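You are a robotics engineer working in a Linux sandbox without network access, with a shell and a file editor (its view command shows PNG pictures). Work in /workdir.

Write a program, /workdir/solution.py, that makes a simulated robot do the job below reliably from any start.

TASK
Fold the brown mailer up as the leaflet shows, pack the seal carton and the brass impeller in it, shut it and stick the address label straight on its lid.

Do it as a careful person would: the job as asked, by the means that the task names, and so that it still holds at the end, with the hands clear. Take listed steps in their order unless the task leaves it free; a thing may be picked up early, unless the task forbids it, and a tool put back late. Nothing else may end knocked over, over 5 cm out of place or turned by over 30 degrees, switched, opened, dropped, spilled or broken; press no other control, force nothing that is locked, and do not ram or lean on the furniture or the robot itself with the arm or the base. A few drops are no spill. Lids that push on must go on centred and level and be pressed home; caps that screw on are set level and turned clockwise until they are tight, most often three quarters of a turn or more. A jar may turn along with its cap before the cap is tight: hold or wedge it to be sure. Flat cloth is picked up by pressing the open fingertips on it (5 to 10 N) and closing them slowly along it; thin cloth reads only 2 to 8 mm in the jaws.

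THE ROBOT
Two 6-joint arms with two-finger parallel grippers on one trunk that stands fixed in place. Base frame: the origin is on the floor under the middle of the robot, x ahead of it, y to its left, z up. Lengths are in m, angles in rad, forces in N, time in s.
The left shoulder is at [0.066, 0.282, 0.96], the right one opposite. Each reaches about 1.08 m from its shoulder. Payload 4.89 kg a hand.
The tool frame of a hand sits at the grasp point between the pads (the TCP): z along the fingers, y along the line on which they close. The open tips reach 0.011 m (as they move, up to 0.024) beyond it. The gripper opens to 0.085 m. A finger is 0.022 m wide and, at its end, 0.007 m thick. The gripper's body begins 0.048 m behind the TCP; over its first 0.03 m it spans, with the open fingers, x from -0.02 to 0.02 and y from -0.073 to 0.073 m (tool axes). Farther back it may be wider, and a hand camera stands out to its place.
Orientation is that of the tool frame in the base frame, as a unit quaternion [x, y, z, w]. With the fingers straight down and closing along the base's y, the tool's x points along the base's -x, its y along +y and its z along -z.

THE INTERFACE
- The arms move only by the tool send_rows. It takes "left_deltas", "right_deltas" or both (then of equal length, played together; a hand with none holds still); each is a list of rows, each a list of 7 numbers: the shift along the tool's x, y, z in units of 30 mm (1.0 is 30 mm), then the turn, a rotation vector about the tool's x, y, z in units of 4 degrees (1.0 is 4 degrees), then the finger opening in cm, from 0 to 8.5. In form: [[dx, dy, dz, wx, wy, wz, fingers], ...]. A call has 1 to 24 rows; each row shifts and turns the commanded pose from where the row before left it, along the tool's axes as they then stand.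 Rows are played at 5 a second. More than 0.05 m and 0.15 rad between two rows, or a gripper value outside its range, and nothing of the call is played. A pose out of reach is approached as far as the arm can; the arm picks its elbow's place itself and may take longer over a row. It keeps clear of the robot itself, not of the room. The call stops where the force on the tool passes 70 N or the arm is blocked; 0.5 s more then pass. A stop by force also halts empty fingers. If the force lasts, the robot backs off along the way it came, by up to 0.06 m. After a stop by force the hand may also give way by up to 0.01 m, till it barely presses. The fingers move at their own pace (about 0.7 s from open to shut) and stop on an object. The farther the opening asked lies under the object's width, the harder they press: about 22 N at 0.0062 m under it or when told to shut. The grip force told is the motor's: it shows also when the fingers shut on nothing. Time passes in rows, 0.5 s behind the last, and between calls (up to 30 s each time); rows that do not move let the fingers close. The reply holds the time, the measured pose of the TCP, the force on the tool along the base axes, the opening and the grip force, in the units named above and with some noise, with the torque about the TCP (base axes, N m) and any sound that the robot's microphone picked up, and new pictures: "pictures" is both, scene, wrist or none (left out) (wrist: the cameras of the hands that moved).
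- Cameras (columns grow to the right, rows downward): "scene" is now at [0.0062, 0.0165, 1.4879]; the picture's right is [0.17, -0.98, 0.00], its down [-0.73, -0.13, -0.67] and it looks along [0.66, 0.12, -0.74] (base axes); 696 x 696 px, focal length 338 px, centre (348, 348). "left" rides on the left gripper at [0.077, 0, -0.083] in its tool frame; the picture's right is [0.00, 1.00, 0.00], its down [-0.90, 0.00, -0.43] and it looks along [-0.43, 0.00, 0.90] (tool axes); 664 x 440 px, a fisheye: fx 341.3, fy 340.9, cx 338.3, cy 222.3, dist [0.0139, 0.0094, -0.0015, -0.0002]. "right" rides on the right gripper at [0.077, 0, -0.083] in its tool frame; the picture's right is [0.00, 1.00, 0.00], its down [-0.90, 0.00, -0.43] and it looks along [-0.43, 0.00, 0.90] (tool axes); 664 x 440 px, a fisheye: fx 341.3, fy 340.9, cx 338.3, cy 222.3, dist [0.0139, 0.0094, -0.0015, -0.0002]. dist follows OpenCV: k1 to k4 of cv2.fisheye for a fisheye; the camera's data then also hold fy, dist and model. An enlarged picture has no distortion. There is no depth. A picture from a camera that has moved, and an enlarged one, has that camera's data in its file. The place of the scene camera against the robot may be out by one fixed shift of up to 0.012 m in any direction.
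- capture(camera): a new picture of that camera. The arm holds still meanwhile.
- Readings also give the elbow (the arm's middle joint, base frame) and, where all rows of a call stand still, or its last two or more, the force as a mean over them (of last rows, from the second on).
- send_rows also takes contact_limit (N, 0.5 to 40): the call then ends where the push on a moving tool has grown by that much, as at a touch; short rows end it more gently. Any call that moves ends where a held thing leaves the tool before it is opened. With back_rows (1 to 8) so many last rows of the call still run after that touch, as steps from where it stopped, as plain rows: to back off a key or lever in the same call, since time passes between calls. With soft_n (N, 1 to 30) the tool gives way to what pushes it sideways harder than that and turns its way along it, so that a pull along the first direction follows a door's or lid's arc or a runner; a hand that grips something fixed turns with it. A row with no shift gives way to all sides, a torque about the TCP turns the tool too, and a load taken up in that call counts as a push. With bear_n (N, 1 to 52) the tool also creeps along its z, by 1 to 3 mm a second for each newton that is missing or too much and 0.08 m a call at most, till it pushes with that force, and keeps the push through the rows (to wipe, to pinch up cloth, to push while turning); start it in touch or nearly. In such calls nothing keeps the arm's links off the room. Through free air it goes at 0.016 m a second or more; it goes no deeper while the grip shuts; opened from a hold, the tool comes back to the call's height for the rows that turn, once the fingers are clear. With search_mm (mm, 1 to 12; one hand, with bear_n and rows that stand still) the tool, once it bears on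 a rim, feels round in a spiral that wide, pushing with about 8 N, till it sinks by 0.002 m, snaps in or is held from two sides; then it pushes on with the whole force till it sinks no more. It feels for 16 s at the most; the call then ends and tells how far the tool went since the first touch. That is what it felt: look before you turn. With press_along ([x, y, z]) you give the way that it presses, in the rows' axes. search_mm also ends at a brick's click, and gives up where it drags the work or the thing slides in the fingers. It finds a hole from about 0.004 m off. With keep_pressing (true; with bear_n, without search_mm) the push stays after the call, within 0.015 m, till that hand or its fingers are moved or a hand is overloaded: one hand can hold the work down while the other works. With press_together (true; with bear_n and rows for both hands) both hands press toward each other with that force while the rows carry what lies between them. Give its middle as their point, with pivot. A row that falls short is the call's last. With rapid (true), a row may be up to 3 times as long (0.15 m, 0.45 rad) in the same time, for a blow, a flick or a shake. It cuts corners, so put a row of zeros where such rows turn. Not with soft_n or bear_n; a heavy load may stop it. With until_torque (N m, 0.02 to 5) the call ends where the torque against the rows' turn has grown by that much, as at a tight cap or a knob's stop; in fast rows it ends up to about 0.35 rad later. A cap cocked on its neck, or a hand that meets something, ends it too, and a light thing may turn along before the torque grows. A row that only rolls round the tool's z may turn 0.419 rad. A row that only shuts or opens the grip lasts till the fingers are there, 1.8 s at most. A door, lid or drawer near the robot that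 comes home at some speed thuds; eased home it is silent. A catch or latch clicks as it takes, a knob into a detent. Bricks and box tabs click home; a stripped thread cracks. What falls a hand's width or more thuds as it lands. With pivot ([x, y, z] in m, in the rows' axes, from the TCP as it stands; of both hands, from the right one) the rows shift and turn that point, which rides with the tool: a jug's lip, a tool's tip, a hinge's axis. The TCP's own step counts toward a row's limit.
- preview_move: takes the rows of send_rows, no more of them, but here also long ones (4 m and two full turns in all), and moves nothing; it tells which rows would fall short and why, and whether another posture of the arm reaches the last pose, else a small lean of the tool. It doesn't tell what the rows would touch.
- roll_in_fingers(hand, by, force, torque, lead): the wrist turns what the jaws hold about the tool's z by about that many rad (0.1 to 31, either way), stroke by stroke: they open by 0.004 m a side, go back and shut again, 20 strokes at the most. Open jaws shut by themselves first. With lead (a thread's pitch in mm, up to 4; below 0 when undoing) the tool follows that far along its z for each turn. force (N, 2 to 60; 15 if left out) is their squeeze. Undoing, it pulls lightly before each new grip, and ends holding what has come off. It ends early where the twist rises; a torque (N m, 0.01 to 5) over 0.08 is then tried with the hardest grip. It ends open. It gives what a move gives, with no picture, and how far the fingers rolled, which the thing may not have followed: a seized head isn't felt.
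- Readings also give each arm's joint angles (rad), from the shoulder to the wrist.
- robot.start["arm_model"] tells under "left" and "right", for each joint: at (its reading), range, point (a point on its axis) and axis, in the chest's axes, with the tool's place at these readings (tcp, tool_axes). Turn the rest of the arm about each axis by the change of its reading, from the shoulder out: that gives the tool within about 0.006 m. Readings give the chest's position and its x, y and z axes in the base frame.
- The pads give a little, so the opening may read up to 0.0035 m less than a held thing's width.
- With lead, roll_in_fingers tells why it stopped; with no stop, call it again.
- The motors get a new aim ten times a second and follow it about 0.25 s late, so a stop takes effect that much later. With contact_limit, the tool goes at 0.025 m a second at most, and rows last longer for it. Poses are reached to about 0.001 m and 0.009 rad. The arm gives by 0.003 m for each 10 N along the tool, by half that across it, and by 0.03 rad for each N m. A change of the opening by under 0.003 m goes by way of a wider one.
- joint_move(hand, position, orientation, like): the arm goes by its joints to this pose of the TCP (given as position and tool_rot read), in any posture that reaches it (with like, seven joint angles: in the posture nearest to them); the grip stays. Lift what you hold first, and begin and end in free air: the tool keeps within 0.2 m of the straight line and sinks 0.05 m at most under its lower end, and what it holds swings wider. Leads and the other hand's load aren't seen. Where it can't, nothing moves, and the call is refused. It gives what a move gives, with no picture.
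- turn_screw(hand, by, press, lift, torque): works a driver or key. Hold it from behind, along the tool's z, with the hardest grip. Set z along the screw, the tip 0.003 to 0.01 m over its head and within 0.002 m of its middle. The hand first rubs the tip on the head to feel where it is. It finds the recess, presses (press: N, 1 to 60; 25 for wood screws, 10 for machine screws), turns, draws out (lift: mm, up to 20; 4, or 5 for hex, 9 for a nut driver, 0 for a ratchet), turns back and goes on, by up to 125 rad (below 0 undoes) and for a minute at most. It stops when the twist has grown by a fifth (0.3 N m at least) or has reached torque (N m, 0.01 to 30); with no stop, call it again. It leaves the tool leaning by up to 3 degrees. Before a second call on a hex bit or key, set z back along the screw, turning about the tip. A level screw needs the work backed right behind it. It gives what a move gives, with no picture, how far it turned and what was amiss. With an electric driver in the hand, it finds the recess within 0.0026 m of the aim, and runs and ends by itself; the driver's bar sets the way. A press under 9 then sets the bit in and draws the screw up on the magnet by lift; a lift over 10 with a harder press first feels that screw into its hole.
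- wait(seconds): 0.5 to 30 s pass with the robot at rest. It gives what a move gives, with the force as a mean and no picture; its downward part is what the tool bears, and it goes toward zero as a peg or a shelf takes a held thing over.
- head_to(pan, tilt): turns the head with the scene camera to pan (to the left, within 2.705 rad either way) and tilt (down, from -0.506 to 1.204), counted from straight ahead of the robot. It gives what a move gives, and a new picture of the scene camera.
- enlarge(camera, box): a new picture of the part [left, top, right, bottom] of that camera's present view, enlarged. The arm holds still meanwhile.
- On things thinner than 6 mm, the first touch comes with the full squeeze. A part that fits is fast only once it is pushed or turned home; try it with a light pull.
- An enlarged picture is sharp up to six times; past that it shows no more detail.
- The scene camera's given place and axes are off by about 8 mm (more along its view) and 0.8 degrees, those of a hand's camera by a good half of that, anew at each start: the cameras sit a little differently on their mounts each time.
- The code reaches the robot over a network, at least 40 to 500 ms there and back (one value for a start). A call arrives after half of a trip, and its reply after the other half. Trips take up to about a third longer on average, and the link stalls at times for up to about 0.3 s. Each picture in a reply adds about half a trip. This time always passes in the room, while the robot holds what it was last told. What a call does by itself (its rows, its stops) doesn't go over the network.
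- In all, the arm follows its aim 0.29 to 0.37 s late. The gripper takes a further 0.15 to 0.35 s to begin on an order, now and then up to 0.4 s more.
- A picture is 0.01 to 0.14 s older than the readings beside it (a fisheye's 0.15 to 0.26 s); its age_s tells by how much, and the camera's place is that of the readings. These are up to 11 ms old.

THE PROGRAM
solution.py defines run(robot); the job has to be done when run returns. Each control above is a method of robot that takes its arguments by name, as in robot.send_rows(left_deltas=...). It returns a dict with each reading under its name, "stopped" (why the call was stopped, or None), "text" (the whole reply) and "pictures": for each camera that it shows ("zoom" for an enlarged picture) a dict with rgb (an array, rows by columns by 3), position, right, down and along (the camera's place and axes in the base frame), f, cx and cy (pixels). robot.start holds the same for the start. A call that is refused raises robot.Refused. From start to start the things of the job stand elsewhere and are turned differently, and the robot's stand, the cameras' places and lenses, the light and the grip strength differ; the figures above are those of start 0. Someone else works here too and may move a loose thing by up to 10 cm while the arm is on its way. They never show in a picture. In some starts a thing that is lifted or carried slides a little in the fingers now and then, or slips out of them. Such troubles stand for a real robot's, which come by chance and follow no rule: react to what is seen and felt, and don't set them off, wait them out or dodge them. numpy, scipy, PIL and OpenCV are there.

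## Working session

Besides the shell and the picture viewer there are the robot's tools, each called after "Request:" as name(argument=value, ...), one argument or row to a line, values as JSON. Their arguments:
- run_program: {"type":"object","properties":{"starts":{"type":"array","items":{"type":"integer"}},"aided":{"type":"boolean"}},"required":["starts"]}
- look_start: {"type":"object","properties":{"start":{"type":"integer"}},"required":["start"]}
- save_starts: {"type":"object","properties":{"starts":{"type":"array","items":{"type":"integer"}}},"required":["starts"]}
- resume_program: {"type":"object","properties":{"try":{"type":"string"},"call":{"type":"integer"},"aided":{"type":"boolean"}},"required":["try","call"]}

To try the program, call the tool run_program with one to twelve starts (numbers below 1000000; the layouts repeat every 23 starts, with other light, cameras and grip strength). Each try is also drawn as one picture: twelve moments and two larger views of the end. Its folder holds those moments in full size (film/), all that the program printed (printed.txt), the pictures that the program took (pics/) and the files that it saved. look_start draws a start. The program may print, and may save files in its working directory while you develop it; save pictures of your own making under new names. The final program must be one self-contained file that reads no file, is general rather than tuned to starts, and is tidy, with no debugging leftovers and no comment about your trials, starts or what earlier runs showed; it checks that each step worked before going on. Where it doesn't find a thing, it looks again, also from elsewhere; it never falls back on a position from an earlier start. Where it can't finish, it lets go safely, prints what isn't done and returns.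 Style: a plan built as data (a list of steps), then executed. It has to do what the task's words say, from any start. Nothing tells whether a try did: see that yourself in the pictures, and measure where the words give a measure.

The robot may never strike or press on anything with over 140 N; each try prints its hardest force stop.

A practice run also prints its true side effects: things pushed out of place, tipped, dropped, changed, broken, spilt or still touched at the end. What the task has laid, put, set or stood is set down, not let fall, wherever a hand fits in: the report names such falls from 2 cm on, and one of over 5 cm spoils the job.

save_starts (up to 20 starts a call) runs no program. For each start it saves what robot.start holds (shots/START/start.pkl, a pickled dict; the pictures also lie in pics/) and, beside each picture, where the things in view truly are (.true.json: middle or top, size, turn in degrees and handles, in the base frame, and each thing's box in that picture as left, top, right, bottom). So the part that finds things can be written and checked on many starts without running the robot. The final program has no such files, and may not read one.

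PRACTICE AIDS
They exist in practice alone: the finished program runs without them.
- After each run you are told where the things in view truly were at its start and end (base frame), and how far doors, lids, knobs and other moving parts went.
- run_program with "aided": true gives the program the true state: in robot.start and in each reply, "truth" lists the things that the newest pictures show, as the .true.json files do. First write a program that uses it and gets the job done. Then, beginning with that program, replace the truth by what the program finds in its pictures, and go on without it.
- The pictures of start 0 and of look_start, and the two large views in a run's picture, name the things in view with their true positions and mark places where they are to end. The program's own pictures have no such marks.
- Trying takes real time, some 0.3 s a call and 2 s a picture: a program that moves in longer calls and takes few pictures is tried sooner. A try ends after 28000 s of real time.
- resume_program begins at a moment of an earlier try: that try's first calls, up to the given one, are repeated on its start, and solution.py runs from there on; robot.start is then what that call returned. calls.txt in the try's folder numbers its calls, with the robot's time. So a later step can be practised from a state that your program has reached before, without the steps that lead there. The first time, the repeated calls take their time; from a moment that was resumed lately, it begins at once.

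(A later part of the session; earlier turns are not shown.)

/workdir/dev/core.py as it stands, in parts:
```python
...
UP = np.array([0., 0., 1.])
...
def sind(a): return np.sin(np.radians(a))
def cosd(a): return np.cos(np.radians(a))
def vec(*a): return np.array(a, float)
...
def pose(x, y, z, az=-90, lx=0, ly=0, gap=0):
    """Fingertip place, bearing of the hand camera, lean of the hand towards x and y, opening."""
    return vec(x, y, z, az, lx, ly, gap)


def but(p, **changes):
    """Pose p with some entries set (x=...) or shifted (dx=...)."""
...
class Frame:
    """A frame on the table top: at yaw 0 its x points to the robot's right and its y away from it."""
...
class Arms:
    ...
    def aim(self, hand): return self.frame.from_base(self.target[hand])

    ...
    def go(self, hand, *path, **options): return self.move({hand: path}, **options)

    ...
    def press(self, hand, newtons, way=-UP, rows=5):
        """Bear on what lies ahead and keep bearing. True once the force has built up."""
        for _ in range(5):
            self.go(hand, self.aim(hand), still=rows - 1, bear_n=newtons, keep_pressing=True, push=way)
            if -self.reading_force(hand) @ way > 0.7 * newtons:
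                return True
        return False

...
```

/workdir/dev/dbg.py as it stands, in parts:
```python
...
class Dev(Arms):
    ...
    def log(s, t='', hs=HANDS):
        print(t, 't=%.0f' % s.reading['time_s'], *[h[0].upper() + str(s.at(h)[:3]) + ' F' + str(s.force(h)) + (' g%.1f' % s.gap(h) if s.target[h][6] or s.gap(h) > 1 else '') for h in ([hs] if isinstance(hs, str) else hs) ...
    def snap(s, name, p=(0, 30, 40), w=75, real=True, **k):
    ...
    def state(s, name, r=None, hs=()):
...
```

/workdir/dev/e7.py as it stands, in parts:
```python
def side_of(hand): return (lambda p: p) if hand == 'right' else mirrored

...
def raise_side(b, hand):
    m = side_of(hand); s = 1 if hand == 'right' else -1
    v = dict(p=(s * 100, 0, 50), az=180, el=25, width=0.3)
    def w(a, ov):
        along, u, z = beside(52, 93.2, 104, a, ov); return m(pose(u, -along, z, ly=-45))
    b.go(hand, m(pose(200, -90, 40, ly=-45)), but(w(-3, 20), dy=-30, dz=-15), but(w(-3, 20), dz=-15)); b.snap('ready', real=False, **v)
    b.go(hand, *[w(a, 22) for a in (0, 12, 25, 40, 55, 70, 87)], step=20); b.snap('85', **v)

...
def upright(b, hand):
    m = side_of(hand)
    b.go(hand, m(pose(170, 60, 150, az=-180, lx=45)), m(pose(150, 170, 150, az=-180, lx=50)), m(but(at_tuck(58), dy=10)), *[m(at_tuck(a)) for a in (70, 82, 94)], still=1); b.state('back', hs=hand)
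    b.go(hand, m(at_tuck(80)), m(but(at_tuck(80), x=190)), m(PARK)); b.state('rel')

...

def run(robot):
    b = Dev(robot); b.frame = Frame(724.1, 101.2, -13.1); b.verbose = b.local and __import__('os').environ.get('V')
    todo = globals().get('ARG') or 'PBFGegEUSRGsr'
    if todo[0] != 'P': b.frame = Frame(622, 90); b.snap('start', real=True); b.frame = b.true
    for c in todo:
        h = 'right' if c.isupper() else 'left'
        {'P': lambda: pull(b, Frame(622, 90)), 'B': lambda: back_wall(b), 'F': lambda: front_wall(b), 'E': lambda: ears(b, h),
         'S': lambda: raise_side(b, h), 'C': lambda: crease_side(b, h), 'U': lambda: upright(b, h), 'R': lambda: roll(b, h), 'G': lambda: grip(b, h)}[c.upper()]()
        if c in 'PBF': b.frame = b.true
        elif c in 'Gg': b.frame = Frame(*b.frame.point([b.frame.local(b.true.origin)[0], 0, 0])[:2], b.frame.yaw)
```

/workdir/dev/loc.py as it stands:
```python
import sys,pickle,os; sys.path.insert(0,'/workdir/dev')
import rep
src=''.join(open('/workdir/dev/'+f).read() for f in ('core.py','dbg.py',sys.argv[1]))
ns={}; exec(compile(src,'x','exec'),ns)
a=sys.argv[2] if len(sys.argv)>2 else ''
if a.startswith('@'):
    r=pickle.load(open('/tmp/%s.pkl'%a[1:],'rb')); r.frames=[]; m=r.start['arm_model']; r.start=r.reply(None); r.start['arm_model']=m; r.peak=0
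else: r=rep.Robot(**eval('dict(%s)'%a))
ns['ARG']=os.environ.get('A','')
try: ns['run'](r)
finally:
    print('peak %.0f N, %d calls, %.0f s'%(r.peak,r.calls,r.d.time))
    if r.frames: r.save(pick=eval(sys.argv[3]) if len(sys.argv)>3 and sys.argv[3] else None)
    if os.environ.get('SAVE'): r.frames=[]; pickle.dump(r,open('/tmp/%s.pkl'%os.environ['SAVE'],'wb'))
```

View /tmp/a.png

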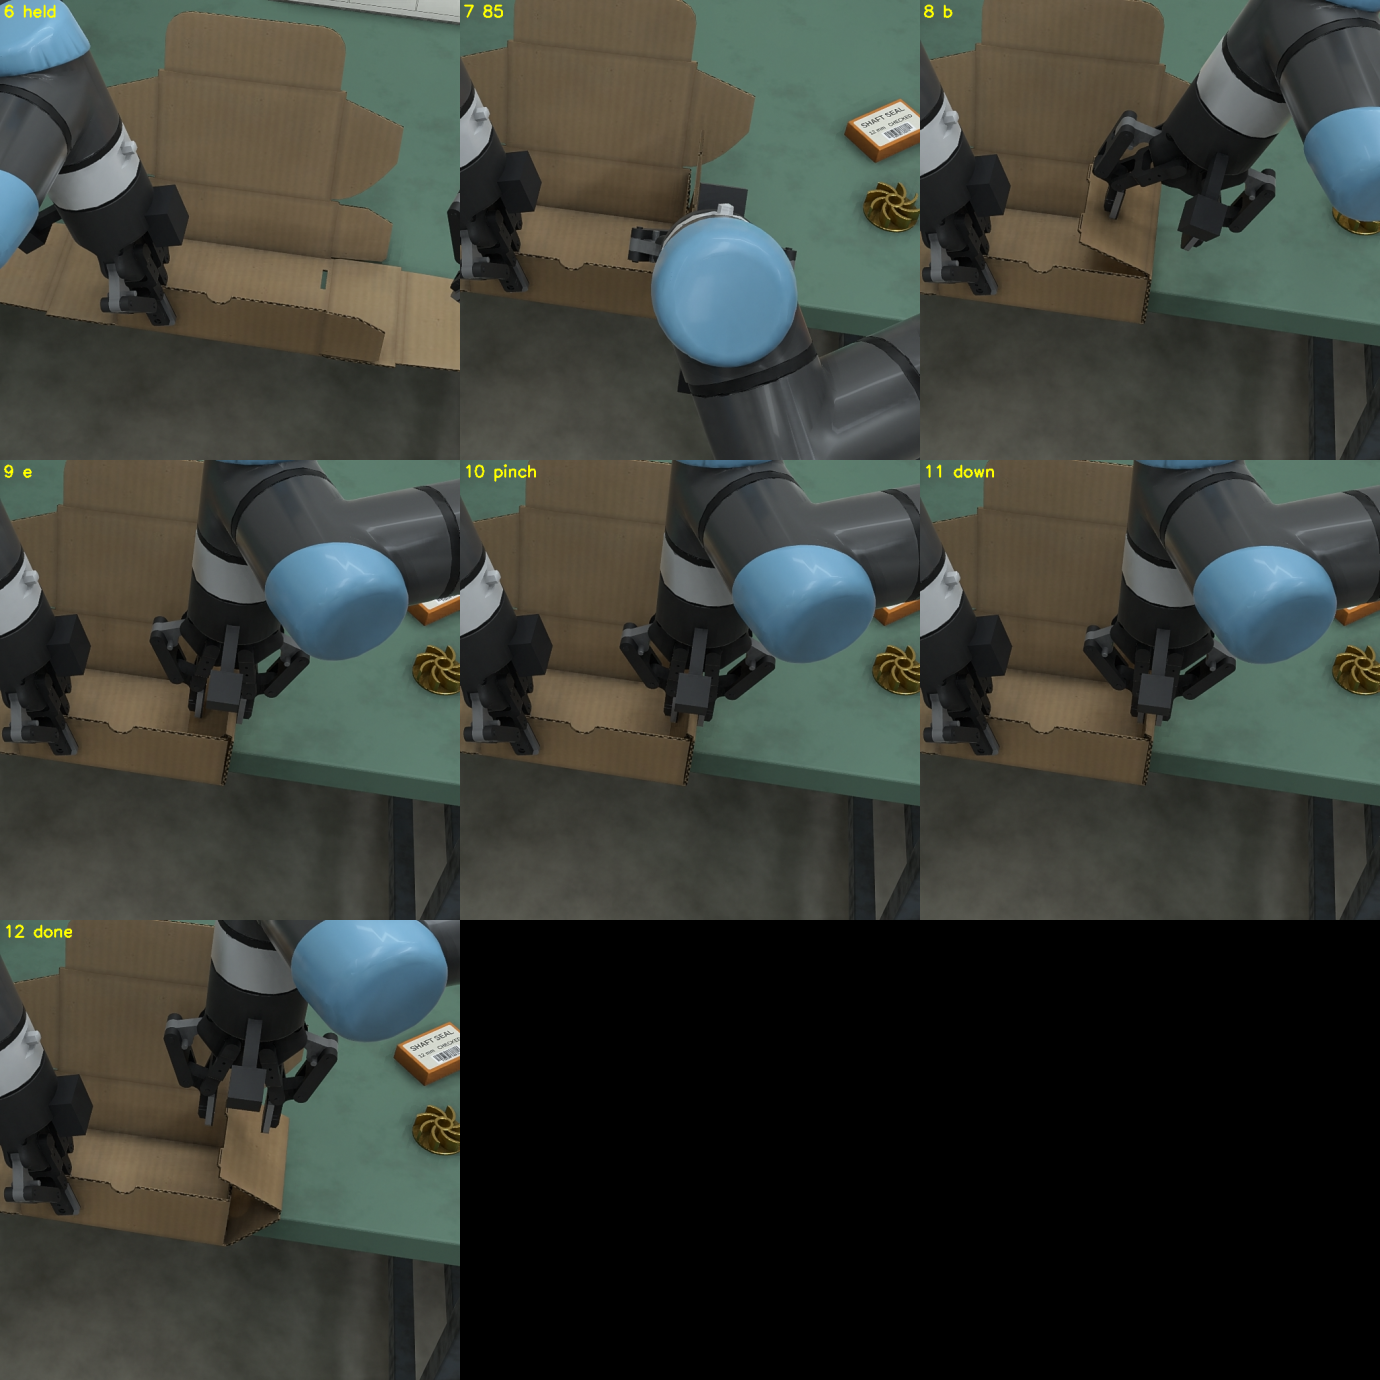

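```bash
cd /workdir; sed -n 50,72p runs/019_start0/calls.txt | tr '\n' ';'; cat > dev/e8.py <<'E'

def run(robot):
    b = Dev(robot); b.verbose = b.local and __import__('os').environ.get('V')
    b.frame = Frame(622, 90); b.snap('start', real=True); b.frame = b.true
    hand = 'right'; m = side_of(hand); s = 1
    v = dict(p=(s * 90, 0, 50), az=150, el=15, width=0.3)
    if b.local:
        b.target['left'][6] = 0
        upright(b, hand); raise_side(b, hand)
        def die(x, z, lean, gap, y=0, ly=0):
            return m(pose(x + gap / 2 * cosd(lean), y, z - gap / 2 * sind(lean), lx=lean, ly=ly, gap=gap))
        b.go(hand, die(104, 104, 10, 0, -25, -30), die(104, 104, 12, 70, -25, -30), step=15, still=2)
        b.go(hand, die(84, 102, 20, 70, -8, -10), die(65, 94, 20, 70), die(50, 82, 20, 70), step=20)
        b.go(hand, die(45, 62, 15, 62), die(50, 42, 8, 48), step=10)
        b.go(hand, die(66, 34, 0, 28), step=6, still=2)
    b.target['left'][6] = 0; b.target['right'][6] = 28
    b.log('start')
    b.go(hand, m(pose(86, 22, 26, ly=-35, gap=20)), step=8, still=1); b.state('lean', hs=hand)
    b.go(hand, m(pose(89.8, 24, 24, ly=-35, gap=13)), still=3); b.snap('loose', **v); b.log('loose', hand)
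    for z in (19, 15):
        b.go(hand, m(pose(89.8, 24, z, ly=-35, gap=13)), step=3, still=1); b.state('down', hs=hand)
    b.press(hand, 20); b.snap('pressed', **v); b.log('pressed', hand)
    b.go(hand, but(b.aim(hand), gap=8), still=3); b.state('pinch', hs=hand)
    b.go(hand, but(b.aim(hand), gap=40, dz=8), still=2); b.state('open', hs=hand)
    b.go(hand, m(pose(89.8, 0, 100, ly=-20, gap=40))); b.snap('done', **v)
E
python3 - <<'E'
s=open('/workdir/dev/e7.py').read()
open('/workdir/dev/f1.py','w').write(s[:s.index('def run(robot)')])
s=open('/workdir/dev/loc.py').read()
s=s.replace("('core.py','dbg.py',sys.argv[1])","['core.py','dbg.py']+sys.argv[1].split('+')")
open('/workdir/dev/loc.py','w').write(s)
E
cd dev; ls /tmp/*.pkl; V=1 python3 loc.py f1.py+e8.py @s1
```

```text
50 129.8 s send_rows;51 133.3 s send_rows;52 137.3 s send_rows;53 140.1 s send_rows;54 143.4 s send_rows;55 143.5 s enlarge;56 145.9 s send_rows;57 147.8 s send_rows;58 147.9 s enlarge;59 149.8 s send_rows;60 151.6 s send_rows;61 152.9 s send_rows;62 153.0 s enlarge;63 154.2 s send_rows;64 155.9 s send_rows;65 156.0 s enlarge;66 157.8 s send_rows;67 157.9 s enlarge;68 159.3 s send_rows;69 160.4 s send_rows;70 160.5 s enlarge;71 164.4 s send_rows;72 165.7 s send_rows;/tmp/a.pkl
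/tmp/s1.pkl
/tmp/s2.pkl
  c0 t123 #1 start @[-3. -2.  4.] -1/2 BW=77 FW=88 LBE=82 LFE=91 RBE=83 RFE=91 | 
  c1 t126 back @[ 0. -1.  4.] -0/1 BW=92 FW=89 LBE=82 LFE=91 Lid=5 RBE=83 RFE=91 R[ 55.4  52.5 179.9] F[0.1 0.9 0.4] | knuckleL>FW:2 knuckleR>TF:3 linkL>FW:2 linkR>TF:4 padL>FW padR>TF padR>lid:4
  c2 t130 rel @[ 0. -0.  3.] -0/2 BW=84 FW=88 LBE=82 LFE=91 RBE=83 RFE=91 | knuckleL>FW:2 knuckleR>TF:3 linkL>FW:2 linkR>TF:5 padL>FW padR>TF padR>lid:4
  c3 t133 #2 ready @[ 0. -0.  3.] -0/2 BW=84 FW=88 LBE=82 LFE=91 RBE=83 RFE=91 | knuckleL>FW:2 linkL>FW:2 padL>FW
  c4 t136 #3 85 @[ 0. -0.  4.] -0/2 BW=81 FW=88 LBE=82 LFE=91 RBE=88 RFE=91 RIW=3 ROW=83 RWT=4 | couplerR>RIW:2 couplerR>RWT:4 knuckleL>FW:2 knuckleR>RIW:2 linkL>FW:2 linkR>RIW padL>FW padR>RIW
start t=143 L[-45.5 -56.6  21.5] F[-3.5 -0.4 -2.1] g2.8 R[78.4  0.2 34. ] F[2.2 0.4 4.1] g30.0 
  c9 t145 lean @[-1.  1.  3.] 1/2 BW=82 FW=88 LBE=81 LFE=91 RBE=89 RFE=91 RIW=85 ROW=89 RWT=82 R[83.9 21.6 25.4] F[ 0.1 -1.4  2.4] g21.2 | knuckleL>FW:2 knuckleR>RIW knuckleR>ROW:1 knuckleR>RWT:3 linkL>FW:2 linkR>RFE:5 linkR>RIW:2 linkR>ROW linkR>RWT:1 padL>FW padR>RBE:3 padR>RFE:3 padR>RIW padR>ROW padR>RWT:1
  c10 t147 #4 loose @[0. 0. 3.] 0/2 BW=82 FW=88 LBE=81 LFE=91 RBE=89 RFE=90 RIW=96 ROW=89 RWT=81 | knuckleL>FW:2 knuckleR>RFE:5 knuckleR>RIW:4 knuckleR>ROW:1 knuckleR>RWT:3 linkL>FW:2 linkR>RFE:4 linkR>RIW:4 linkR>ROW linkR>RWT:1 padL>FW padR>RBE:4 padR>RFE:3 padR>RIW padR>ROW padR>RWT:2
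loose t=147 R[89.4 24.1 23.5] F[-2.1 -1.2  0.8] g13.6 
  c11 t148 down @[0. 0. 3.] -0/2 BW=82 FW=88 LBE=81 LFE=91 RBE=89 RFE=90 RIW=96 ROW=89 RWT=81 R[89.4 24.3 18.6] F[-2.  -0.2  1.2] g13.6 | knuckleL>FW:2 knuckleR>RIW:3 knuckleR>ROW:2 knuckleR>RWT:3 linkL>FW:2 linkR>RIW:4 linkR>ROW:2 linkR>RWT:3 padL>FW padR>RBE:4 padR>RFE:4 padR>RIW padR>ROW:1 padR>RWT:4 palmR>RIW:2 palmR>ROW:3 palmR>RWT:1
  c12 t149 down @[0. 0. 3.] -0/1 BW=82 FW=89 LBE=81 LFE=91 RBE=89 RFE=90 RIW=94 ROW=89 RWT=84 R[89.6 23.4 16.2] F[-0.8 -2.8  6.7] g13.4 | knuckleL>FW:2 knuckleR>RIW:3 knuckleR>ROW:2 knuckleR>RWT:4 linkL>FW:2 linkR>RIW:4 linkR>ROW:2 linkR>RWT:3 padL>FW padR>RBE:4 padR>RFE:4 padR>RIW padR>ROW:0 palmR>RIW:1 palmR>ROW:2 palmR>RWT
  c13 t151 #5 pressed @[0. 0. 3.] -0/1 BW=82 FW=90 LBE=81 LFE=91 RBE=90 RFE=90 RIW=87 ROW=89 RWT=91 | knuckleL>FW:2 knuckleR>RIW:3 knuckleR>ROW:2 knuckleR>RWT:3 linkL>FW:2 linkR>RIW:4 linkR>ROW:2 linkR>RWT:3 padL>FW padR>RBE:4 padR>RFE:4 padR>RIW padR>ROW palmR>RIW:1 palmR>ROW:1 palmR>RWT
pressed t=151 R[89.7 21.9 12.7] F[-0.3 -4.5 23.1] g13.3 
  !! sound: a click
  c14 t153 pinch @[-0. -0.  3.] -0/1 BW=83 FW=90 LBE=81 LFE=91 RBE=90 RFE=90 RIW=88 ROW=89 RWT=92 R[90.5 22.1 12.6] F[ 2.6 -3.8 22.8] g11.2 | knuckleL>FW:2 knuckleR>RBE:5 knuckleR>RFE:5 knuckleR>RIW:3 knuckleR>ROW:1 knuckleR>RWT:4 linkL>FW:2 linkR>RIW:3 linkR>ROW:1 linkR>RWT:3 padL>FW padR>RBE:3 padR>RFE:3 padR>RIW padR>ROW palmR>RIW:1 palmR>ROW:1 palmR>RWT
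  c15 t154 open @[-0.  0.  3.] -0/1 BW=83 FW=90 LBE=81 LFE=90 RBE=90 RFE=90 RIW=88 ROW=89 RWT=92 R[89.9 23.4 15.3] F[ 0.1 -2.7  5.7] g40.0 | knuckleL>FW:2 knuckleR>RBE:5 knuckleR>RFE:5 knuckleR>RIW:3 knuckleR>ROW:1 knuckleR>RWT:4 linkL>FW:2 linkR>RIW:3 linkR>ROW:1 linkR>RWT:3 padL>FW padR>RBE:3 padR>RFE:3 padR>RIW padR>ROW palmR>RIW:1 palmR>ROW:1 palmR>RWT
  c16 t155 #6 done @[18. 59. 48.] -26/25 BW=74 FW=60 LBE=77 LFE=86 LOW=15 RBE=84 RFE=83 RIW=181 ROW=68 RWT=88 | couplerL>FW:2 couplerR>RIW:3 knuckleL>FW:1 knuckleR>RFE:1 knuckleR>RIW knuckleR>ROW:3 knuckleR>RWT:3 linkL>FW:2 linkR>RFE linkR>RIW linkR>ROW:1 linkR>RWT:1 padL>FW padR>RBE:4 padR>RFE padR>RIW padR>ROW:0 padR>RWT:4 palmR>RIW:1 palmR>ROW:1 palmR>RWT sboxR>RLW:2
peak 70 N, 59 calls, 155 s
```

```bash
cd /workdir; cat dev/core.py dev/dbg.py dev/f1.py dev/e8.py > solution.py
```

```text
(no output)
```

Request:
resume_program(
  try="019_start0",
  call=62,
  aided=true,
)

```text
start 0: the program ran to its end; ended at 165 s after 13 calls; force stops 0; side effects: ml box front is still touched; picture: runs/020_start0/film.png
truly, at the start (base frame, m): brown mailer middle [0.724, 0.101, 0.741], turned -103.0 degrees; seal carton middle [0.834, -0.19, 0.749], turned -50.0 degrees; brown mailer inside top [0.728, 0.1, 0.743], turned -103.0 degrees; brass impeller middle [0.728, -0.191, 0.749], turned 21.0 degrees; address label middle [0.857, 0.378, 0.815], turned -76.0 degrees; brown mailer left front ear middle [0.666, 0.233, 0.741], turned to -0.0 degrees (shut 90.0, open 0.0); brown mailer left inner wall middle [0.769, 0.29, 0.741], turned to 0.0 degrees (shut 90.0, open 0.0); brown mailer left wall top middle [0.761, 0.257, 0.741], turned to 0.0 degrees (shut 90.0, open 0.0); brown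 mailer left outer wall middle [0.753, 0.223, 0.741], turned to -0.0 degrees (shut 90.0, open 0.0); brown mailer front wall middle [0.639, 0.122, 0.741], turned to 0.0 degrees (shut 90.0, open 0.0); label feeder middle [0.891, 0.387, 0.777], turned -76.0 degrees; brown mailer left back ear middle [0.835, 0.193, 0.741], turned to 0.0 degrees (shut 90.0, open 0.0); brown mailer right inner wall middle [0.679, -0.088, 0.741], turned to 0.0 degrees (shut 90.0, open 0.0); brown mailer right wall top middle [0.687, -0.054, 0.741], turned to 0.0 degrees (shut 90.0, open 0.0); brown mailer right front ear middle [0.613, 0.009, 0.741], turned to -0.0 degrees (shut 90.0, open 0.0); brown mailer right outer wall middle [0.695, -0.02, 0.741], turned to -0.0 degrees (shut 90.0, open 0.0)
truly, at the end (base frame, m): brown mailer middle [0.617, 0.096, 0.742], turned -90.0 degrees; seal carton middle [0.834, -0.19, 0.749], turned -50.0 degrees; brown mailer inside top [0.621, 0.096, 0.743], turned -90.0 degrees; brass impeller middle [0.728, -0.191, 0.749], turned 21.0 degrees; address label middle [0.857, 0.378, 0.815], turned -76.0 degrees; brown mailer right inner wall middle [0.618, -0.009, 0.81], turned to 68.9 degrees (shut 90.0, open 0.0); brown mailer left front ear middle [0.585, 0.187, 0.772], turned to 87.2 degrees (shut 90.0, open 0.0); brown mailer front wall middle [0.56, 0.095, 0.773], turned to 89.4 degrees (shut 90.0, open 0.0); brown mailer right wall top middle [0.618, -0.037, 0.794], turned to 35.5 degrees (shut 90.0, open 0.0); brown mailer right front ear middle [0.586, 0.005, 0.772], turned to 88.9 degrees (shut 90.0, open 0.0); brown mailer right lid wing middle [0.691, -0.009, 0.859], turned to 1.3 degrees (shut 90.0, open 0.0); brown mailer right outer wall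 middle [0.618, -0.017, 0.766], turned to 51.2 degrees (shut 90.0, open 0.0); brown mailer right back ear middle [0.654, 0.002, 0.775], turned to 79.9 degrees (shut 90.0, open 0.0); brown mailer left outer wall middle [0.616, 0.221, 0.742], turned to 0.4 degrees (shut 90.0, open 0.0); brown mailer left back ear middle [0.653, 0.191, 0.775], turned to 77.1 degrees (shut 90.0, open 0.0); brown mailer lid middle [0.691, 0.096, 0.858], turned to 0.2 degrees (shut 90.0, open 0.0)
truly, parts that move: brown mailer left front ear turns from 90 (shut) to 0 (open) degrees: -0 at the start, -0 to 160.8 on the way, 87.2 at the end; brown mailer left inner wall turns from 90 (shut) to 0 (open) degrees: 0 at the start, 0 to 0 on the way, 0 at the end; brown mailer left wall top turns from 90 (shut) to 0 (open) degrees: 0 at the start, 0 to 0 on the way, 0 at the end; brown mailer left outer wall turns from 90 (shut) to 0 (open) degrees: -0 at the start, -0 to 0.5 on the way, 0.4 at the end; brown mailer front wall turns from 90 (shut) to 0 (open) degrees: 0 at the start, -1.2 to 133.1 on the way, 89.4 at the end; brown mailer left back ear turns from 90 (shut) to 0 (open) degrees: 0 at the start, -18.9 to 147.2 on the way, 77.1 at the end; brown mailer right inner wall turns from 90 (shut) to 0 (open) degrees: 0 at the start, 0 to 120.8 on the way, 68.9 at the end; brown mailer right wall top turns from 90 (shut) to 0 (open) degrees: 0 at the start, 0 to 70.6 on the way, 35.5 at the end
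  c1 t152 #1 start @[-6. -6.  1.] 0/0 BW=79 FW=90 LBE=77 LFE=87 RBE=89 RFE=89 RIW=94 ROW=89 RWT=56
start t=152 L[-45.8 -56.7  21.8] F[-2.3 -0.3  1.2] g2.5 R[82.7 -1.8 33.7] F[ 3.6 -0.4  0.8] g23.0 
  c2 t154 lean @[0. 2. 2.] 1/0 BW=79 FW=89 LBE=77 LFE=87 RBE=89 RFE=90 RIW=111 ROW=89 RWT=53 R[83.8 20.1 28.2] F[-1.2 -1.4  5. ] g21.6
  c4 t155 #2 loose @[0. 2. 2.] 1/0 BW=80 FW=89 LBE=77 LFE=87 RBE=90 RFE=90 RIW=115 ROW=90 RWT=56
loose t=155 R[86.6 20.5 26.5] F[-3.3 -3.5  4.1] g16.0 
  !! stopped in row 3 (right hand): the held thing left the tool; the commanded pose is now the measured one
  c5 t157 down @[0. 1. 2.] 1/0 BW=80 FW=90 LBE=77 LFE=87 RBE=90 RFE=90 RIW=115 ROW=90 RWT=52 R[87.1 21.8 20.4] F[-1.9  0.2 -0.4] g26.7
  c6 t159 down @[1. 2. 2.] 1/0 BW=81 FW=89 LBE=77 LFE=87 RBE=90 RFE=90 RIW=121 ROW=90 RWT=55 R[89.1 24.  17. ] F[-3.3 -2.6  4.6] g13.2
  c8 t161 #3 pressed @[1. 2. 1.] 1/0 BW=81 FW=89 LBE=77 LFE=87 RBE=90 RFE=90 RIW=113 ROW=90 RWT=63
pressed t=161 R[89.  23.6 15.2] F[-1.9 -2.3 15.7] g12.6 
  c9 t163 pinch @[1. 2. 2.] 1/0 BW=82 FW=89 LBE=77 LFE=87 RBE=90 RFE=90 RIW=114 ROW=90 RWT=65 R[90.3 23.8 14.9] F[-1.4 -3.7 19. ] g10.3
  c10 t164 open @[0. 2. 2.] 1/0 BW=82 FW=89 LBE=77 LFE=87 RBE=89 RFE=89 RIW=99 ROW=89 RWT=65 R[90.2 23.4 16.9] F[-1.5 -2.5  7.7] g39.9
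  c12 t165 #4 done @[0. 1. 2.] 0/0 FW=89 LBE=77 LFE=87 RBE=80 RFE=89 RIW=69 ROW=51 RWT=36
```

```bash
cd /workdir; python3 - <<'E'
s=open('/workdir/dev/e8.py').read()
a=s.index("    b.go(hand, m(pose(86, 22")
s=s[:a]+'''    b.go(hand, m(pose(86, 22, 26, ly=-35, gap=24)), step=8, still=1); b.state('lean', hs=hand)
    b.go(hand, m(pose(88, 24, 18, ly=-35, gap=18)), still=2); b.state('loose', hs=hand)
    for n in (20, 32, 45):
        b.press(hand, n); b.press(hand, n); b.state('pressed', hs=hand)
    b.go(hand, but(b.aim(hand), gap=12, x=89.8), still=3, bear_n=45, keep_pressing=True, push=-UP); b.state('pinch', hs=hand)
    b.go(hand, but(b.aim(hand), gap=5, x=89.8), still=3, bear_n=45, keep_pressing=True, push=-UP); b.snap('pinch', w=40, p=(90, 0, 30)); b.log()
    b.go(hand, but(b.aim(hand), gap=40, dz=8), still=2); b.state('open', hs=hand)
    b.go(hand, m(pose(89.8, 0, 100, ly=-20, gap=40))); b.snap('done', **v)
'''
open('/workdir/dev/e8.py','w').write(s)
E
cat dev/core.py dev/dbg.py dev/f1.py dev/e8.py > solution.py
```

```text
(no output)
```

Request:
resume_program(
  try="019_start0",
  call=62,
  aided=true,
)

```text
start 0: the program ran to its end; ended at 171 s after 16 calls; force stops 0; side effects: ml box front is still touched; ml box right inner is still touched; picture: runs/021_start0/film.png
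truly, at the start (base frame, m): brown mailer middle [0.724, 0.101, 0.741], turned -103.0 degrees; seal carton middle [0.834, -0.19, 0.749], turned -50.0 degrees; brown mailer inside top [0.728, 0.1, 0.743], turned -103.0 degrees; brass impeller middle [0.728, -0.191, 0.749], turned 21.0 degrees; address label middle [0.857, 0.378, 0.815], turned -76.0 degrees; brown mailer left front ear middle [0.666, 0.233, 0.741], turned to -0.0 degrees (shut 90.0, open 0.0); brown mailer left inner wall middle [0.769, 0.29, 0.741], turned to 0.0 degrees (shut 90.0, open 0.0); brown mailer left wall top middle [0.761, 0.257, 0.741], turned to 0.0 degrees (shut 90.0, open 0.0); brown mailer left outer wall middle [0.753, 0.223, 0.741], turned to -0.0 degrees (shut 90.0, open 0.0); brown mailer front wall middle [0.639, 0.122, 0.741], turned to 0.0 degrees (shut 90.0, open 0.0); label feeder middle [0.891, 0.387, 0.777], turned -76.0 degrees; brown mailer left back ear middle [0.835, 0.193, 0.741], turned to 0.0 degrees (shut 90.0, open 0.0); brown mailer right inner wall middle [0.679, -0.088, 0.741], turned to 0.0 degrees (shut 90.0, open 0.0); brown mailer right wall top middle [0.687, -0.054, 0.741], turned to 0.0 degrees (shut 90.0, open 0.0); brown mailer right front ear middle [0.613, 0.009, 0.741], turned to -0.0 degrees (shut 90.0, open 0.0); brown mailer right outer wall middle [0.695, -0.02, 0.741], turned to -0.0 degrees (shut 90.0, open 0.0)
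truly, at the end (base frame, m): brown mailer middle [0.617, 0.096, 0.742], turned -90.0 degrees; seal carton middle [0.834, -0.19, 0.749], turned -50.0 degrees; brown mailer inside top [0.621, 0.096, 0.743], turned -90.0 degrees; brass impeller middle [0.728, -0.191, 0.749], turned 21.0 degrees; address label middle [0.857, 0.378, 0.815], turned -76.0 degrees; brown mailer right inner wall middle [0.618, -0.002, 0.807], turned to 69.1 degrees (shut 90.0, open 0.0); brown mailer left front ear middle [0.585, 0.187, 0.772], turned to 87.2 degrees (shut 90.0, open 0.0); brown mailer right wall top middle [0.618, -0.033, 0.797], turned to 42.1 degrees (shut 90.0, open 0.0); brown mailer front wall middle [0.561, 0.095, 0.773], turned to 89.5 degrees (shut 90.0, open 0.0); brown mailer right front ear middle [0.586, 0.005, 0.772], turned to 88.9 degrees (shut 90.0, open 0.0); brown mailer right outer wall middle [0.618, -0.015, 0.768], turned to 55.6 degrees (shut 90.0, open 0.0); brown mailer right lid wing middle [0.691, -0.009, 0.859], turned to 1.3 degrees (shut 90.0, open 0.0); brown mailer left outer wall middle [0.616, 0.221, 0.742], turned to 0.3 degrees (shut 90.0, open 0.0); brown mailer left back ear middle [0.653, 0.191, 0.775], turned to 77.0 degrees (shut 90.0, open 0.0); brown mailer lid middle [0.691, 0.096, 0.858], turned to -0.0 degrees (shut 90.0, open 0.0); brown mailer left wall top middle [0.616, 0.256, 0.742], turned to 0.0 degrees (shut 90.0, open 0.0)
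truly, parts that move: brown mailer left front ear turns from 90 (shut) to 0 (open) degrees: -0 at the start, -0 to 87.3 on the way, 87.2 at the end; brown mailer left inner wall turns from 90 (shut) to 0 (open) degrees: 0 at the start, 0 to 0 on the way, 0 at the end; brown mailer left wall top turns from 90 (shut) to 0 (open) degrees: 0 at the start, 0 to 0 on the way, 0 at the end; brown mailer left outer wall turns from 90 (shut) to 0 (open) degrees: -0 at the start, -0 to 0.5 on the way, 0.3 at the end; brown mailer front wall turns from 90 (shut) to 0 (open) degrees: 0 at the start, 0 to 89.9 on the way, 89.5 at the end; brown mailer left back ear turns from 90 (shut) to 0 (open) degrees: 0 at the start, 0 to 77.2 on the way, 77 at the end; brown mailer right inner wall turns from 90 (shut) to 0 (open) degrees: 0 at the start, 0 to 113.8 on the way, 69.1 at the end; brown mailer right wall top turns from 90 (shut) to 0 (open) degrees: 0 at the start, 0 to 74.6 on the way, 42.1 at the end
  c1 t152 #1 start @[-6. -6.  2.] 0/0 BW=79 FW=90 LBE=77 LFE=87 RFE=90 RIW=96 ROW=89 RWT=56
start t=152 L[-45.8 -56.7  21.8] F[-2.3 -0.3  1.2] g2.5 R[82.7 -1.8 33.7] F[ 3.6 -0.4  0.8] g23.0 
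  !! stopped in row 5 (right hand): the held thing left the tool; the commanded pose is now the measured one
  c2 t153 lean @[ 1. -0.  2.] 0/0 BW=79 FW=90 LBE=77 LFE=87 RFE=90 RIW=101 ROW=89 RWT=53 R[82.7  9.  31.1] F[-0.6  1.4  0.3] g27.6
  c3 t155 loose @[1. 3. 2.] 1/0 BW=79 FW=89 LBE=77 LFE=87 RFE=90 RIW=114 ROW=90 RWT=54 R[85.7 22.7 22. ] F[-4.6 -3.3  7.1] g19.1
  c5 t158 pressed @[1. 2. 2.] 1/0 BW=80 FW=89 LBE=77 LFE=87 RFE=90 RIW=113 ROW=90 RWT=57 R[86.4 22.8 15.8] F[-2.2 -3.9 19.7] g19.6
  c7 t162 pressed @[0. 2. 2.] 1/0 BW=81 FW=89 LBE=77 LFE=87 RFE=90 RIW=107 ROW=90 RWT=64 R[86.7 22.4 14.3] F[-0.6 -4.8 31.7] g19.8
  c9 t165 pressed @[0. 2. 2.] 1/1 BW=82 FW=90 LBE=77 LFE=87 RFE=90 RIW=97 ROW=89 RWT=74 R[86.5 21.9 12.7] F[ 0.8 -5.2 44.4] g20.4
  c10 t167 pinch @[0. 3. 2.] 1/1 BW=82 FW=90 LBE=77 LFE=87 RFE=90 RIW=98 ROW=89 RWT=74 R[86.8 21.9 12.6] F[-8.1 -4.6 44.6] g19.6
  c12 t168 #2 pinch @[1. 3. 2.] 1/1 BW=82 FW=90 LBE=77 LFE=87 RFE=90 RIW=99 ROW=89 RWT=74
 t=168 L[-43.7 -54.9  22.5] F[4.8 4.  0.1] g3.3 R[87.2 21.9 12.6] F[-13.5  -3.9  45.1] g18.4 
  c13 t170 open @[1. 3. 3.] 1/1 BW=82 FW=90 LBE=77 LFE=87 RFE=89 RIW=98 ROW=89 RWT=75 R[89.4 20.6 14.2] F[-11.2  -4.2  30.4] g40.2
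  c15 t171 #3 done @[0. 1. 2.] 0/0 FW=90 LBE=77 LFE=87 RFE=89 RIW=69 ROW=56 RWT=42
```

```bash
cd /workdir; python3 - <<'E'
s=open('/workdir/dev/e8.py').read()
a=s.index("    b.go(hand, m(pose(86, 22")
s=s[:a]+'''    for g in (m(pose(86, 22, 26, ly=-35, gap=24)), m(pose(89.8, 24, 20, ly=-35, gap=10))):
        while b.go(hand, g, step=8, still=2): pass
        b.state('lean', hs=hand)
    for n in (20, 32, 45):
        b.press(hand, n); b.press(hand, n); b.state('pressed', hs=hand)
    b.go(hand, but(b.aim(hand), gap=14), still=3, bear_n=45, keep_pressing=True, push=-UP); b.state('pinch', hs=hand)
    b.go(hand, but(b.aim(hand), gap=5), still=3, bear_n=45, keep_pressing=True, push=-UP); b.state('pinch', hs=hand)
    b.go(hand, but(b.aim(hand), gap=40, dz=8), still=2); b.state('open', hs=hand)
    b.go(hand, m(pose(89.8, 0, 100, ly=-20, gap=40))); b.snap('done', **v)
'''
open('/workdir/dev/e8.py','w').write(s)
E
cat dev/core.py dev/dbg.py dev/f1.py dev/e8.py > solution.py
```

```text
(no output)
```

Request:
resume_program(
  try="019_start0",
  call=62,
  aided=true,
)

```text
start 0: the program ran to its end; ended at 174 s after 16 calls; force stops 0; side effects: ml box front is still touched; picture: runs/022_start0/film.png
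truly, at the start (base frame, m): brown mailer middle [0.724, 0.101, 0.741], turned -103.0 degrees; seal carton middle [0.834, -0.19, 0.749], turned -50.0 degrees; brown mailer inside top [0.728, 0.1, 0.743], turned -103.0 degrees; brass impeller middle [0.728, -0.191, 0.749], turned 21.0 degrees; address label middle [0.857, 0.378, 0.815], turned -76.0 degrees; brown mailer left front ear middle [0.666, 0.233, 0.741], turned to -0.0 degrees (shut 90.0, open 0.0); brown mailer left inner wall middle [0.769, 0.29, 0.741], turned to 0.0 degrees (shut 90.0, open 0.0); brown mailer left wall top middle [0.761, 0.257, 0.741], turned to 0.0 degrees (shut 90.0, open 0.0); brown mailer left outer wall middle [0.753, 0.223, 0.741], turned to -0.0 degrees (shut 90.0, open 0.0); brown mailer front wall middle [0.639, 0.122, 0.741], turned to 0.0 degrees (shut 90.0, open 0.0); label feeder middle [0.891, 0.387, 0.777], turned -76.0 degrees; brown mailer left back ear middle [0.835, 0.193, 0.741], turned to 0.0 degrees (shut 90.0, open 0.0); brown mailer right inner wall middle [0.679, -0.088, 0.741], turned to 0.0 degrees (shut 90.0, open 0.0); brown mailer right wall top middle [0.687, -0.054, 0.741], turned to 0.0 degrees (shut 90.0, open 0.0); brown mailer right front ear middle [0.613, 0.009, 0.741], turned to -0.0 degrees (shut 90.0, open 0.0); brown mailer right outer wall middle [0.695, -0.02, 0.741], turned to -0.0 degrees (shut 90.0, open 0.0)
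truly, at the end (base frame, m): brown mailer middle [0.617, 0.096, 0.742], turned -89.0 degrees; seal carton middle [0.834, -0.19, 0.749], turned -50.0 degrees; brown mailer inside top [0.621, 0.096, 0.743], turned -89.0 degrees; brass impeller middle [0.728, -0.191, 0.749], turned 21.0 degrees; address label middle [0.857, 0.378, 0.815], turned -76.0 degrees; brown mailer right wall top middle [0.618, 0.006, 0.805], turned to 79.8 degrees (shut 90.0, open 0.0); brown mailer left front ear middle [0.585, 0.187, 0.772], turned to 87.3 degrees (shut 90.0, open 0.0); brown mailer front wall middle [0.561, 0.095, 0.773], turned to 89.7 degrees (shut 90.0, open 0.0); brown mailer right inner wall middle [0.618, 0.01, 0.775], turned to 99.4 degrees (shut 90.0, open 0.0); brown mailer right outer wall middle [0.618, 0.003, 0.773], turned to 89.6 degrees (shut 90.0, open 0.0); brown mailer right lid wing middle [0.688, -0.009, 0.859], turned to 1.3 degrees (shut 90.0, open 0.0); brown mailer left outer wall middle [0.616, 0.221, 0.742], turned to 0.4 degrees (shut 90.0, open 0.0); brown mailer left back ear middle [0.652, 0.192, 0.775], turned to 77.1 degrees (shut 90.0, open 0.0); brown mailer lid middle [0.688, 0.097, 0.859], turned to 0.2 degrees (shut 90.0, open 0.0); brown mailer left wall top middle [0.616, 0.256, 0.742], turned to 0.0 degrees (shut 90.0, open 0.0); brown mailer back wall middle [0.678, 0.097, 0.773], turned to 83.1 degrees (shut 90.0, open 0.0)
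truly, parts that move: brown mailer left front ear turns from 90 (shut) to 0 (open) degrees: -0 at the start, -0 to 87.3 on the way, 87.3 at the end; brown mailer left inner wall turns from 90 (shut) to 0 (open) degrees: 0 at the start, 0 to 0 on the way, 0 at the end; brown mailer left wall top turns from 90 (shut) to 0 (open) degrees: 0 at the start, 0 to 0 on the way, 0 at the end; brown mailer left outer wall turns from 90 (shut) to 0 (open) degrees: -0 at the start, -0 to 0.5 on the way, 0.4 at the end; brown mailer front wall turns from 90 (shut) to 0 (open) degrees: 0 at the start, 0 to 89.9 on the way, 89.7 at the end; brown mailer left back ear turns from 90 (shut) to 0 (open) degrees: 0 at the start, 0 to 77.2 on the way, 77.1 at the end; brown mailer right inner wall turns from 90 (shut) to 0 (open) degrees: 0 at the start, 0 to 121 on the way, 99.4 at the end; brown mailer right wall top turns from 90 (shut) to 0 (open) degrees: 0 at the start, 0 to 79.9 on the way, 79.8 at the end
  c1 t152 #1 start @[-6. -6.  2.] 0/0 BW=79 FW=90 LBE=77 LFE=87 RFE=89 RIW=95 ROW=89 RWT=56
start t=152 L[-45.8 -56.7  21.8] F[-2.3 -0.3  1.2] g2.5 R[82.7 -1.8 33.7] F[ 3.6 -0.4  0.8] g23.0 
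  !! stopped in row 4 (right hand): the held thing left the tool; the commanded pose is now the measured one
  c3 t156 lean @[0. 2. 2.] 1/0 BW=79 FW=89 LBE=77 LFE=87 RFE=90 RIW=110 ROW=89 RWT=53 R[84.6 21.3 27. ] F[-2.5 -1.3  1.5] g24.7
  c4 t158 lean @[1. 2. 2.] 1/0 BW=80 FW=89 LBE=77 LFE=87 RFE=90 RIW=121 ROW=90 RWT=56 R[89.2 23.8 21.6] F[-3.9 -3.4  5. ] g11.6
  c6 t161 pressed @[1. 2. 2.] 1/0 BW=82 FW=89 LBE=77 LFE=87 RFE=90 RIW=115 ROW=90 RWT=63 R[89.4 23.7 14.9] F[-0.5 -4.6 19.8] g11.0
  c8 t165 pressed @[0. 2. 2.] 1/0 BW=82 FW=90 LBE=77 LFE=87 RFE=90 RIW=109 ROW=90 RWT=70 R[89.5 23.6 13.5] F[ 0.  -4.2 31.6] g11.2
  c10 t168 pressed @[0. 2. 2.] 1/0 BW=82 FW=90 LBE=77 LFE=87 RFE=90 RIW=109 ROW=90 RWT=70 R[89.2 23.5 13.2] F[-1.2 -4.9 44.7] g11.2
  c11 t170 pinch @[0. 2. 2.] 1/0 BW=82 FW=90 LBE=77 LFE=87 RFE=90 RIW=108 ROW=90 RWT=70 R[88.9 23.4 13. ] F[-1.1 -5.1 45. ] g14.0
  c12 t172 pinch @[0. 2. 2.] 1/1 BW=82 FW=90 LBE=77 LFE=87 RFE=90 RIW=109 ROW=90 RWT=70 R[88.9 23.  12.9] F[-0.5 -5.1 44.6] g11.2
  !! heard: click, click
  c13 t173 open @[-1.  2.  2.] 1/0 BW=83 FW=89 LBE=77 LFE=87 RFE=90 RIW=99 ROW=90 RWT=80 R[88.7 23.7 13.8] F[-2.7 -5.5 29.5] g39.9
  c15 t174 #2 done @[0. 1. 2.] 1/0 FW=90 LBE=77 LFE=87 RFE=90 RIW=99 ROW=90 RWT=80
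```

```bash
cd /workdir; python3 - <<'E'
s=open('/workdir/dev/e8.py').read()
a=s.index("    for g in (m(pose(86, 22")
s=s[:a]+'''    def st(n):
        b.state(n, hs=hand); A = [b.A['right ' + k] for k in ('outer wall', 'wall top', 'inner wall')]; c = np.cumsum(A)
        P = vec(93.2, 1.5) + sum(L * vec(cosd(t), sind(t)) for L, t in zip((63.1, 6.9, 63.1), c)); print('     ', A, 'tab', P.round(2), 'tcp z %.2f' % (1000 * b.reading[hand + '_position'][2] - 740), b.reading[hand + '_moment'])
    for g in (m(pose(86, 22, 26, ly=-35, gap=24)), m(pose(89.8, 24, 20, ly=-35, gap=10))):
        while b.go(hand, g, step=8, still=2): pass
        st('lean')
    for n in (20, 33):
        b.press(hand, n); b.press(hand, n); st('pressed')
    for g in (14, 18, 24, 32, 40):
        b.go(hand, but(b.aim(hand), gap=g), still=3, bear_n=33, keep_pressing=True, push=-UP); st('gap %d' % g)
    b.go(hand, but(b.aim(hand), gap=40, dz=14), still=2); st('open')
    b.go(hand, m(pose(89.8, 0, 100, ly=-20, gap=40))); b.snap('done', **v); st('end')
'''
open('/workdir/dev/e8.py','w').write(s)
E
cat dev/core.py dev/dbg.py dev/f1.py dev/e8.py > solution.py
```

```text
(no output)
```

Request:
resume_program(
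  try="019_start0",
  call=62,
  aided=true,
)

```text
start 0: the program ran to its end; ended at 178 s after 19 calls; force stops 0; side effects: ml box front is still touched; picture: runs/023_start0/film.png
truly, at the start (base frame, m): brown mailer middle [0.724, 0.101, 0.741], turned -103.0 degrees; seal carton middle [0.834, -0.19, 0.749], turned -50.0 degrees; brown mailer inside top [0.728, 0.1, 0.743], turned -103.0 degrees; brass impeller middle [0.728, -0.191, 0.749], turned 21.0 degrees; address label middle [0.857, 0.378, 0.815], turned -76.0 degrees; brown mailer left front ear middle [0.666, 0.233, 0.741], turned to -0.0 degrees (shut 90.0, open 0.0); brown mailer left inner wall middle [0.769, 0.29, 0.741], turned to 0.0 degrees (shut 90.0, open 0.0); brown mailer left wall top middle [0.761, 0.257, 0.741], turned to 0.0 degrees (shut 90.0, open 0.0); brown mailer left outer wall middle [0.753, 0.223, 0.741], turned to -0.0 degrees (shut 90.0, open 0.0); brown mailer front wall middle [0.639, 0.122, 0.741], turned to 0.0 degrees (shut 90.0, open 0.0); label feeder middle [0.891, 0.387, 0.777], turned -76.0 degrees; brown mailer left back ear middle [0.835, 0.193, 0.741], turned to 0.0 degrees (shut 90.0, open 0.0); brown mailer right inner wall middle [0.679, -0.088, 0.741], turned to 0.0 degrees (shut 90.0, open 0.0); brown mailer right wall top middle [0.687, -0.054, 0.741], turned to 0.0 degrees (shut 90.0, open 0.0); brown mailer right front ear middle [0.613, 0.009, 0.741], turned to -0.0 degrees (shut 90.0, open 0.0); brown mailer right outer wall middle [0.695, -0.02, 0.741], turned to -0.0 degrees (shut 90.0, open 0.0)
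truly, at the end (base frame, m): brown mailer middle [0.618, 0.094, 0.742], turned -90.0 degrees; seal carton middle [0.834, -0.19, 0.749], turned -50.0 degrees; brown mailer inside top [0.622, 0.094, 0.743], turned -90.0 degrees; brass impeller middle [0.728, -0.191, 0.749], turned 21.0 degrees; address label middle [0.857, 0.378, 0.815], turned -76.0 degrees; brown mailer right inner wall middle [0.619, -0.009, 0.808], turned to 69.3 degrees (shut 90.0, open 0.0); brown mailer left front ear middle [0.585, 0.185, 0.772], turned to 87.2 degrees (shut 90.0, open 0.0); brown mailer front wall middle [0.561, 0.094, 0.773], turned to 89.2 degrees (shut 90.0, open 0.0); brown mailer right wall top middle [0.619, -0.038, 0.794], turned to 40.0 degrees (shut 90.0, open 0.0); brown mailer right front ear middle [0.587, 0.004, 0.772], turned to 88.9 degrees (shut 90.0, open 0.0); brown mailer right outer wall middle [0.619, -0.019, 0.766], turned to 51.3 degrees (shut 90.0, open 0.0); brown mailer right lid wing middle [0.692, -0.01, 0.859], turned to 1.3 degrees (shut 90.0, open 0.0); brown mailer left outer wall middle [0.617, 0.219, 0.742], turned to 0.4 degrees (shut 90.0, open 0.0); brown mailer left back ear middle [0.654, 0.19, 0.775], turned to 77.1 degrees (shut 90.0, open 0.0); brown mailer lid middle [0.692, 0.095, 0.858], turned to 0.2 degrees (shut 90.0, open 0.0); brown mailer left wall top middle [0.617, 0.254, 0.742], turned to 0.0 degrees (shut 90.0, open 0.0)
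truly, parts that move: brown mailer left front ear turns from 90 (shut) to 0 (open) degrees: -0 at the start, -0 to 87.3 on the way, 87.2 at the end; brown mailer left inner wall turns from 90 (shut) to 0 (open) degrees: 0 at the start, 0 to 0 on the way, 0 at the end; brown mailer left wall top turns from 90 (shut) to 0 (open) degrees: 0 at the start, 0 to 0 on the way, 0 at the end; brown mailer left outer wall turns from 90 (shut) to 0 (open) degrees: -0 at the start, -0 to 0.5 on the way, 0.4 at the end; brown mailer front wall turns from 90 (shut) to 0 (open) degrees: 0 at the start, 0 to 89.9 on the way, 89.2 at the end; brown mailer left back ear turns from 90 (shut) to 0 (open) degrees: 0 at the start, 0 to 77.2 on the way, 77.1 at the end; brown mailer right inner wall turns from 90 (shut) to 0 (open) degrees: 0 at the start, 0 to 121.5 on the way, 69.3 at the end; brown mailer right wall top turns from 90 (shut) to 0 (open) degrees: 0 at the start, 0 to 70.4 on the way, 40 at the end
): the held thing left the tool; the commanded pose is now the measured one
  c4 t156 lean @[2. 1. 2.] 0/0 BW=79 FW=89 LBE=77 LFE=87 RFE=90 RIW=108 ROW=89 RWT=54 R[85.1 20.4 26.6] F[-2.3 -0.7  2.5] g24.3
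      [89.3, 54.5, 107.6] tab [68.3  8.9] tcp z 45.90 [0.08, 0.03, 0.04]
  c5 t158 lean @[1. 3. 1.] 1/0 BW=80 FW=89 LBE=77 LFE=87 RFE=90 RIW=121 ROW=90 RWT=56 R[90.  25.  21.1] F[-4.3 -3.5  5.4] g11.2
      [90.4, 56.1, 120.9] tab [84.1  5.4] tcp z 40.70 [0.14, 0.04, 0.02]
  !! stopped in row 3 (right hand): the held thing left the tool; the commanded pose is now the measured one
  c8 t163 pressed @[1. 2. 2.] 1/0 BW=82 FW=89 LBE=77 LFE=87 RFE=90 RIW=113 ROW=90 RWT=65 R[90.2 24.9 14.8] F[ 1.6 -1.7 19.5] g11.2
      [90.0, 65.3, 112.6] tab [84.6  4.4] tcp z 34.50 [-0.11, 0.6, -0.08]
  c10 t166 pressed @[1. 2. 2.] 1/0 BW=82 FW=89 LBE=77 LFE=87 RFE=90 RIW=108 ROW=90 RWT=70 R[89.7 24.9 13.9] F[ 2.9 -2.6 32.8] g11.2
      [89.9, 69.6, 108.4] tab [84.5  4. ] tcp z 33.60 [-0.11, 0.99, -0.03]
  c11 t168 gap 14 @[1. 2. 2.] 1/0 BW=82 FW=89 LBE=77 LFE=87 RFE=90 RIW=108 ROW=90 RWT=70 R[89.7 24.5 13.4] F[ 0.8 -3.3 33.1] g14.0
      [89.9, 70.1, 107.8] tab [84.4  3.9] tcp z 33.20 [0.05, 1.09, 0.04]
  c12 t169 gap 18 @[1. 2. 2.] 1/0 BW=82 FW=89 LBE=77 LFE=87 RFE=90 RIW=108 ROW=90 RWT=70 R[89.7 24.7 13.6] F[ 0.5 -3.1 32.5] g17.9
      [89.9, 70.1, 107.7] tab [84.3  3.9] tcp z 33.30 [0.06, 1.07, 0.02]
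  c13 t171 gap 24 @[1. 2. 2.] 1/0 BW=82 FW=89 LBE=77 LFE=87 RFE=90 RIW=108 ROW=90 RWT=70 R[89.4 24.8 13.9] F[ 0.2 -2.9 32.9] g24.2
      [89.8, 70.3, 107.5] tab [84.3  3.9] tcp z 33.40 [-0.02, 1.12, 0.01]
  c14 t173 gap 32 @[1. 2. 2.] 1/0 BW=83 FW=89 LBE=77 LFE=87 RFE=90 RIW=108 ROW=90 RWT=70 R[89.4 24.6 14.1] F[ 0.8 -4.2 32.8] g32.7
      [89.8, 70.3, 107.5] tab [84.3  3.9] tcp z 33.20 [0.03, 1.05, 0.02]
  c15 t175 gap 40 @[1. 2. 2.] 1/0 BW=83 FW=89 LBE=77 LFE=87 RFE=90 RIW=107 ROW=90 RWT=70 R[89.4 24.4 15. ] F[ 1.4 -5.2 32.9] g40.6
      [89.8, 70.4, 107.4] tab [84.3  3.9] tcp z 33.30 [0.09, 1.05, 0.04]
  c16 t176 open @[0. 3. 2.] 1/0 BW=82 FW=89 LBE=77 LFE=87 RFE=90 RIW=96 ROW=90 RWT=68 R[89.9 26.1 16.8] F[-0.1 -0.1  6.5] g40.6
      [89.6, 67.6, 96.3] tab [69.4  6.8] tcp z 34.90 [0.05, 0.24, -0.01]
  c18 t177 #2 done @[2. 2. 2.] 0/0 FW=89 LBE=77 LFE=87 RFE=89 RIW=69 ROW=51 RWT=40
  c18 t177 end @[2. 2. 2.] 0/0 FW=89 LBE=77 LFE=87 RFE=89 RIW=69 ROW=51 RWT=40 R[89.7  1.  83.3] F[-0.6 -0.2  0.6] g40.6
      [51.3, 40.0, 69.3] tab [73.  78.6] tcp z 104.00 [-0.01, 0.02, -0.01]
```

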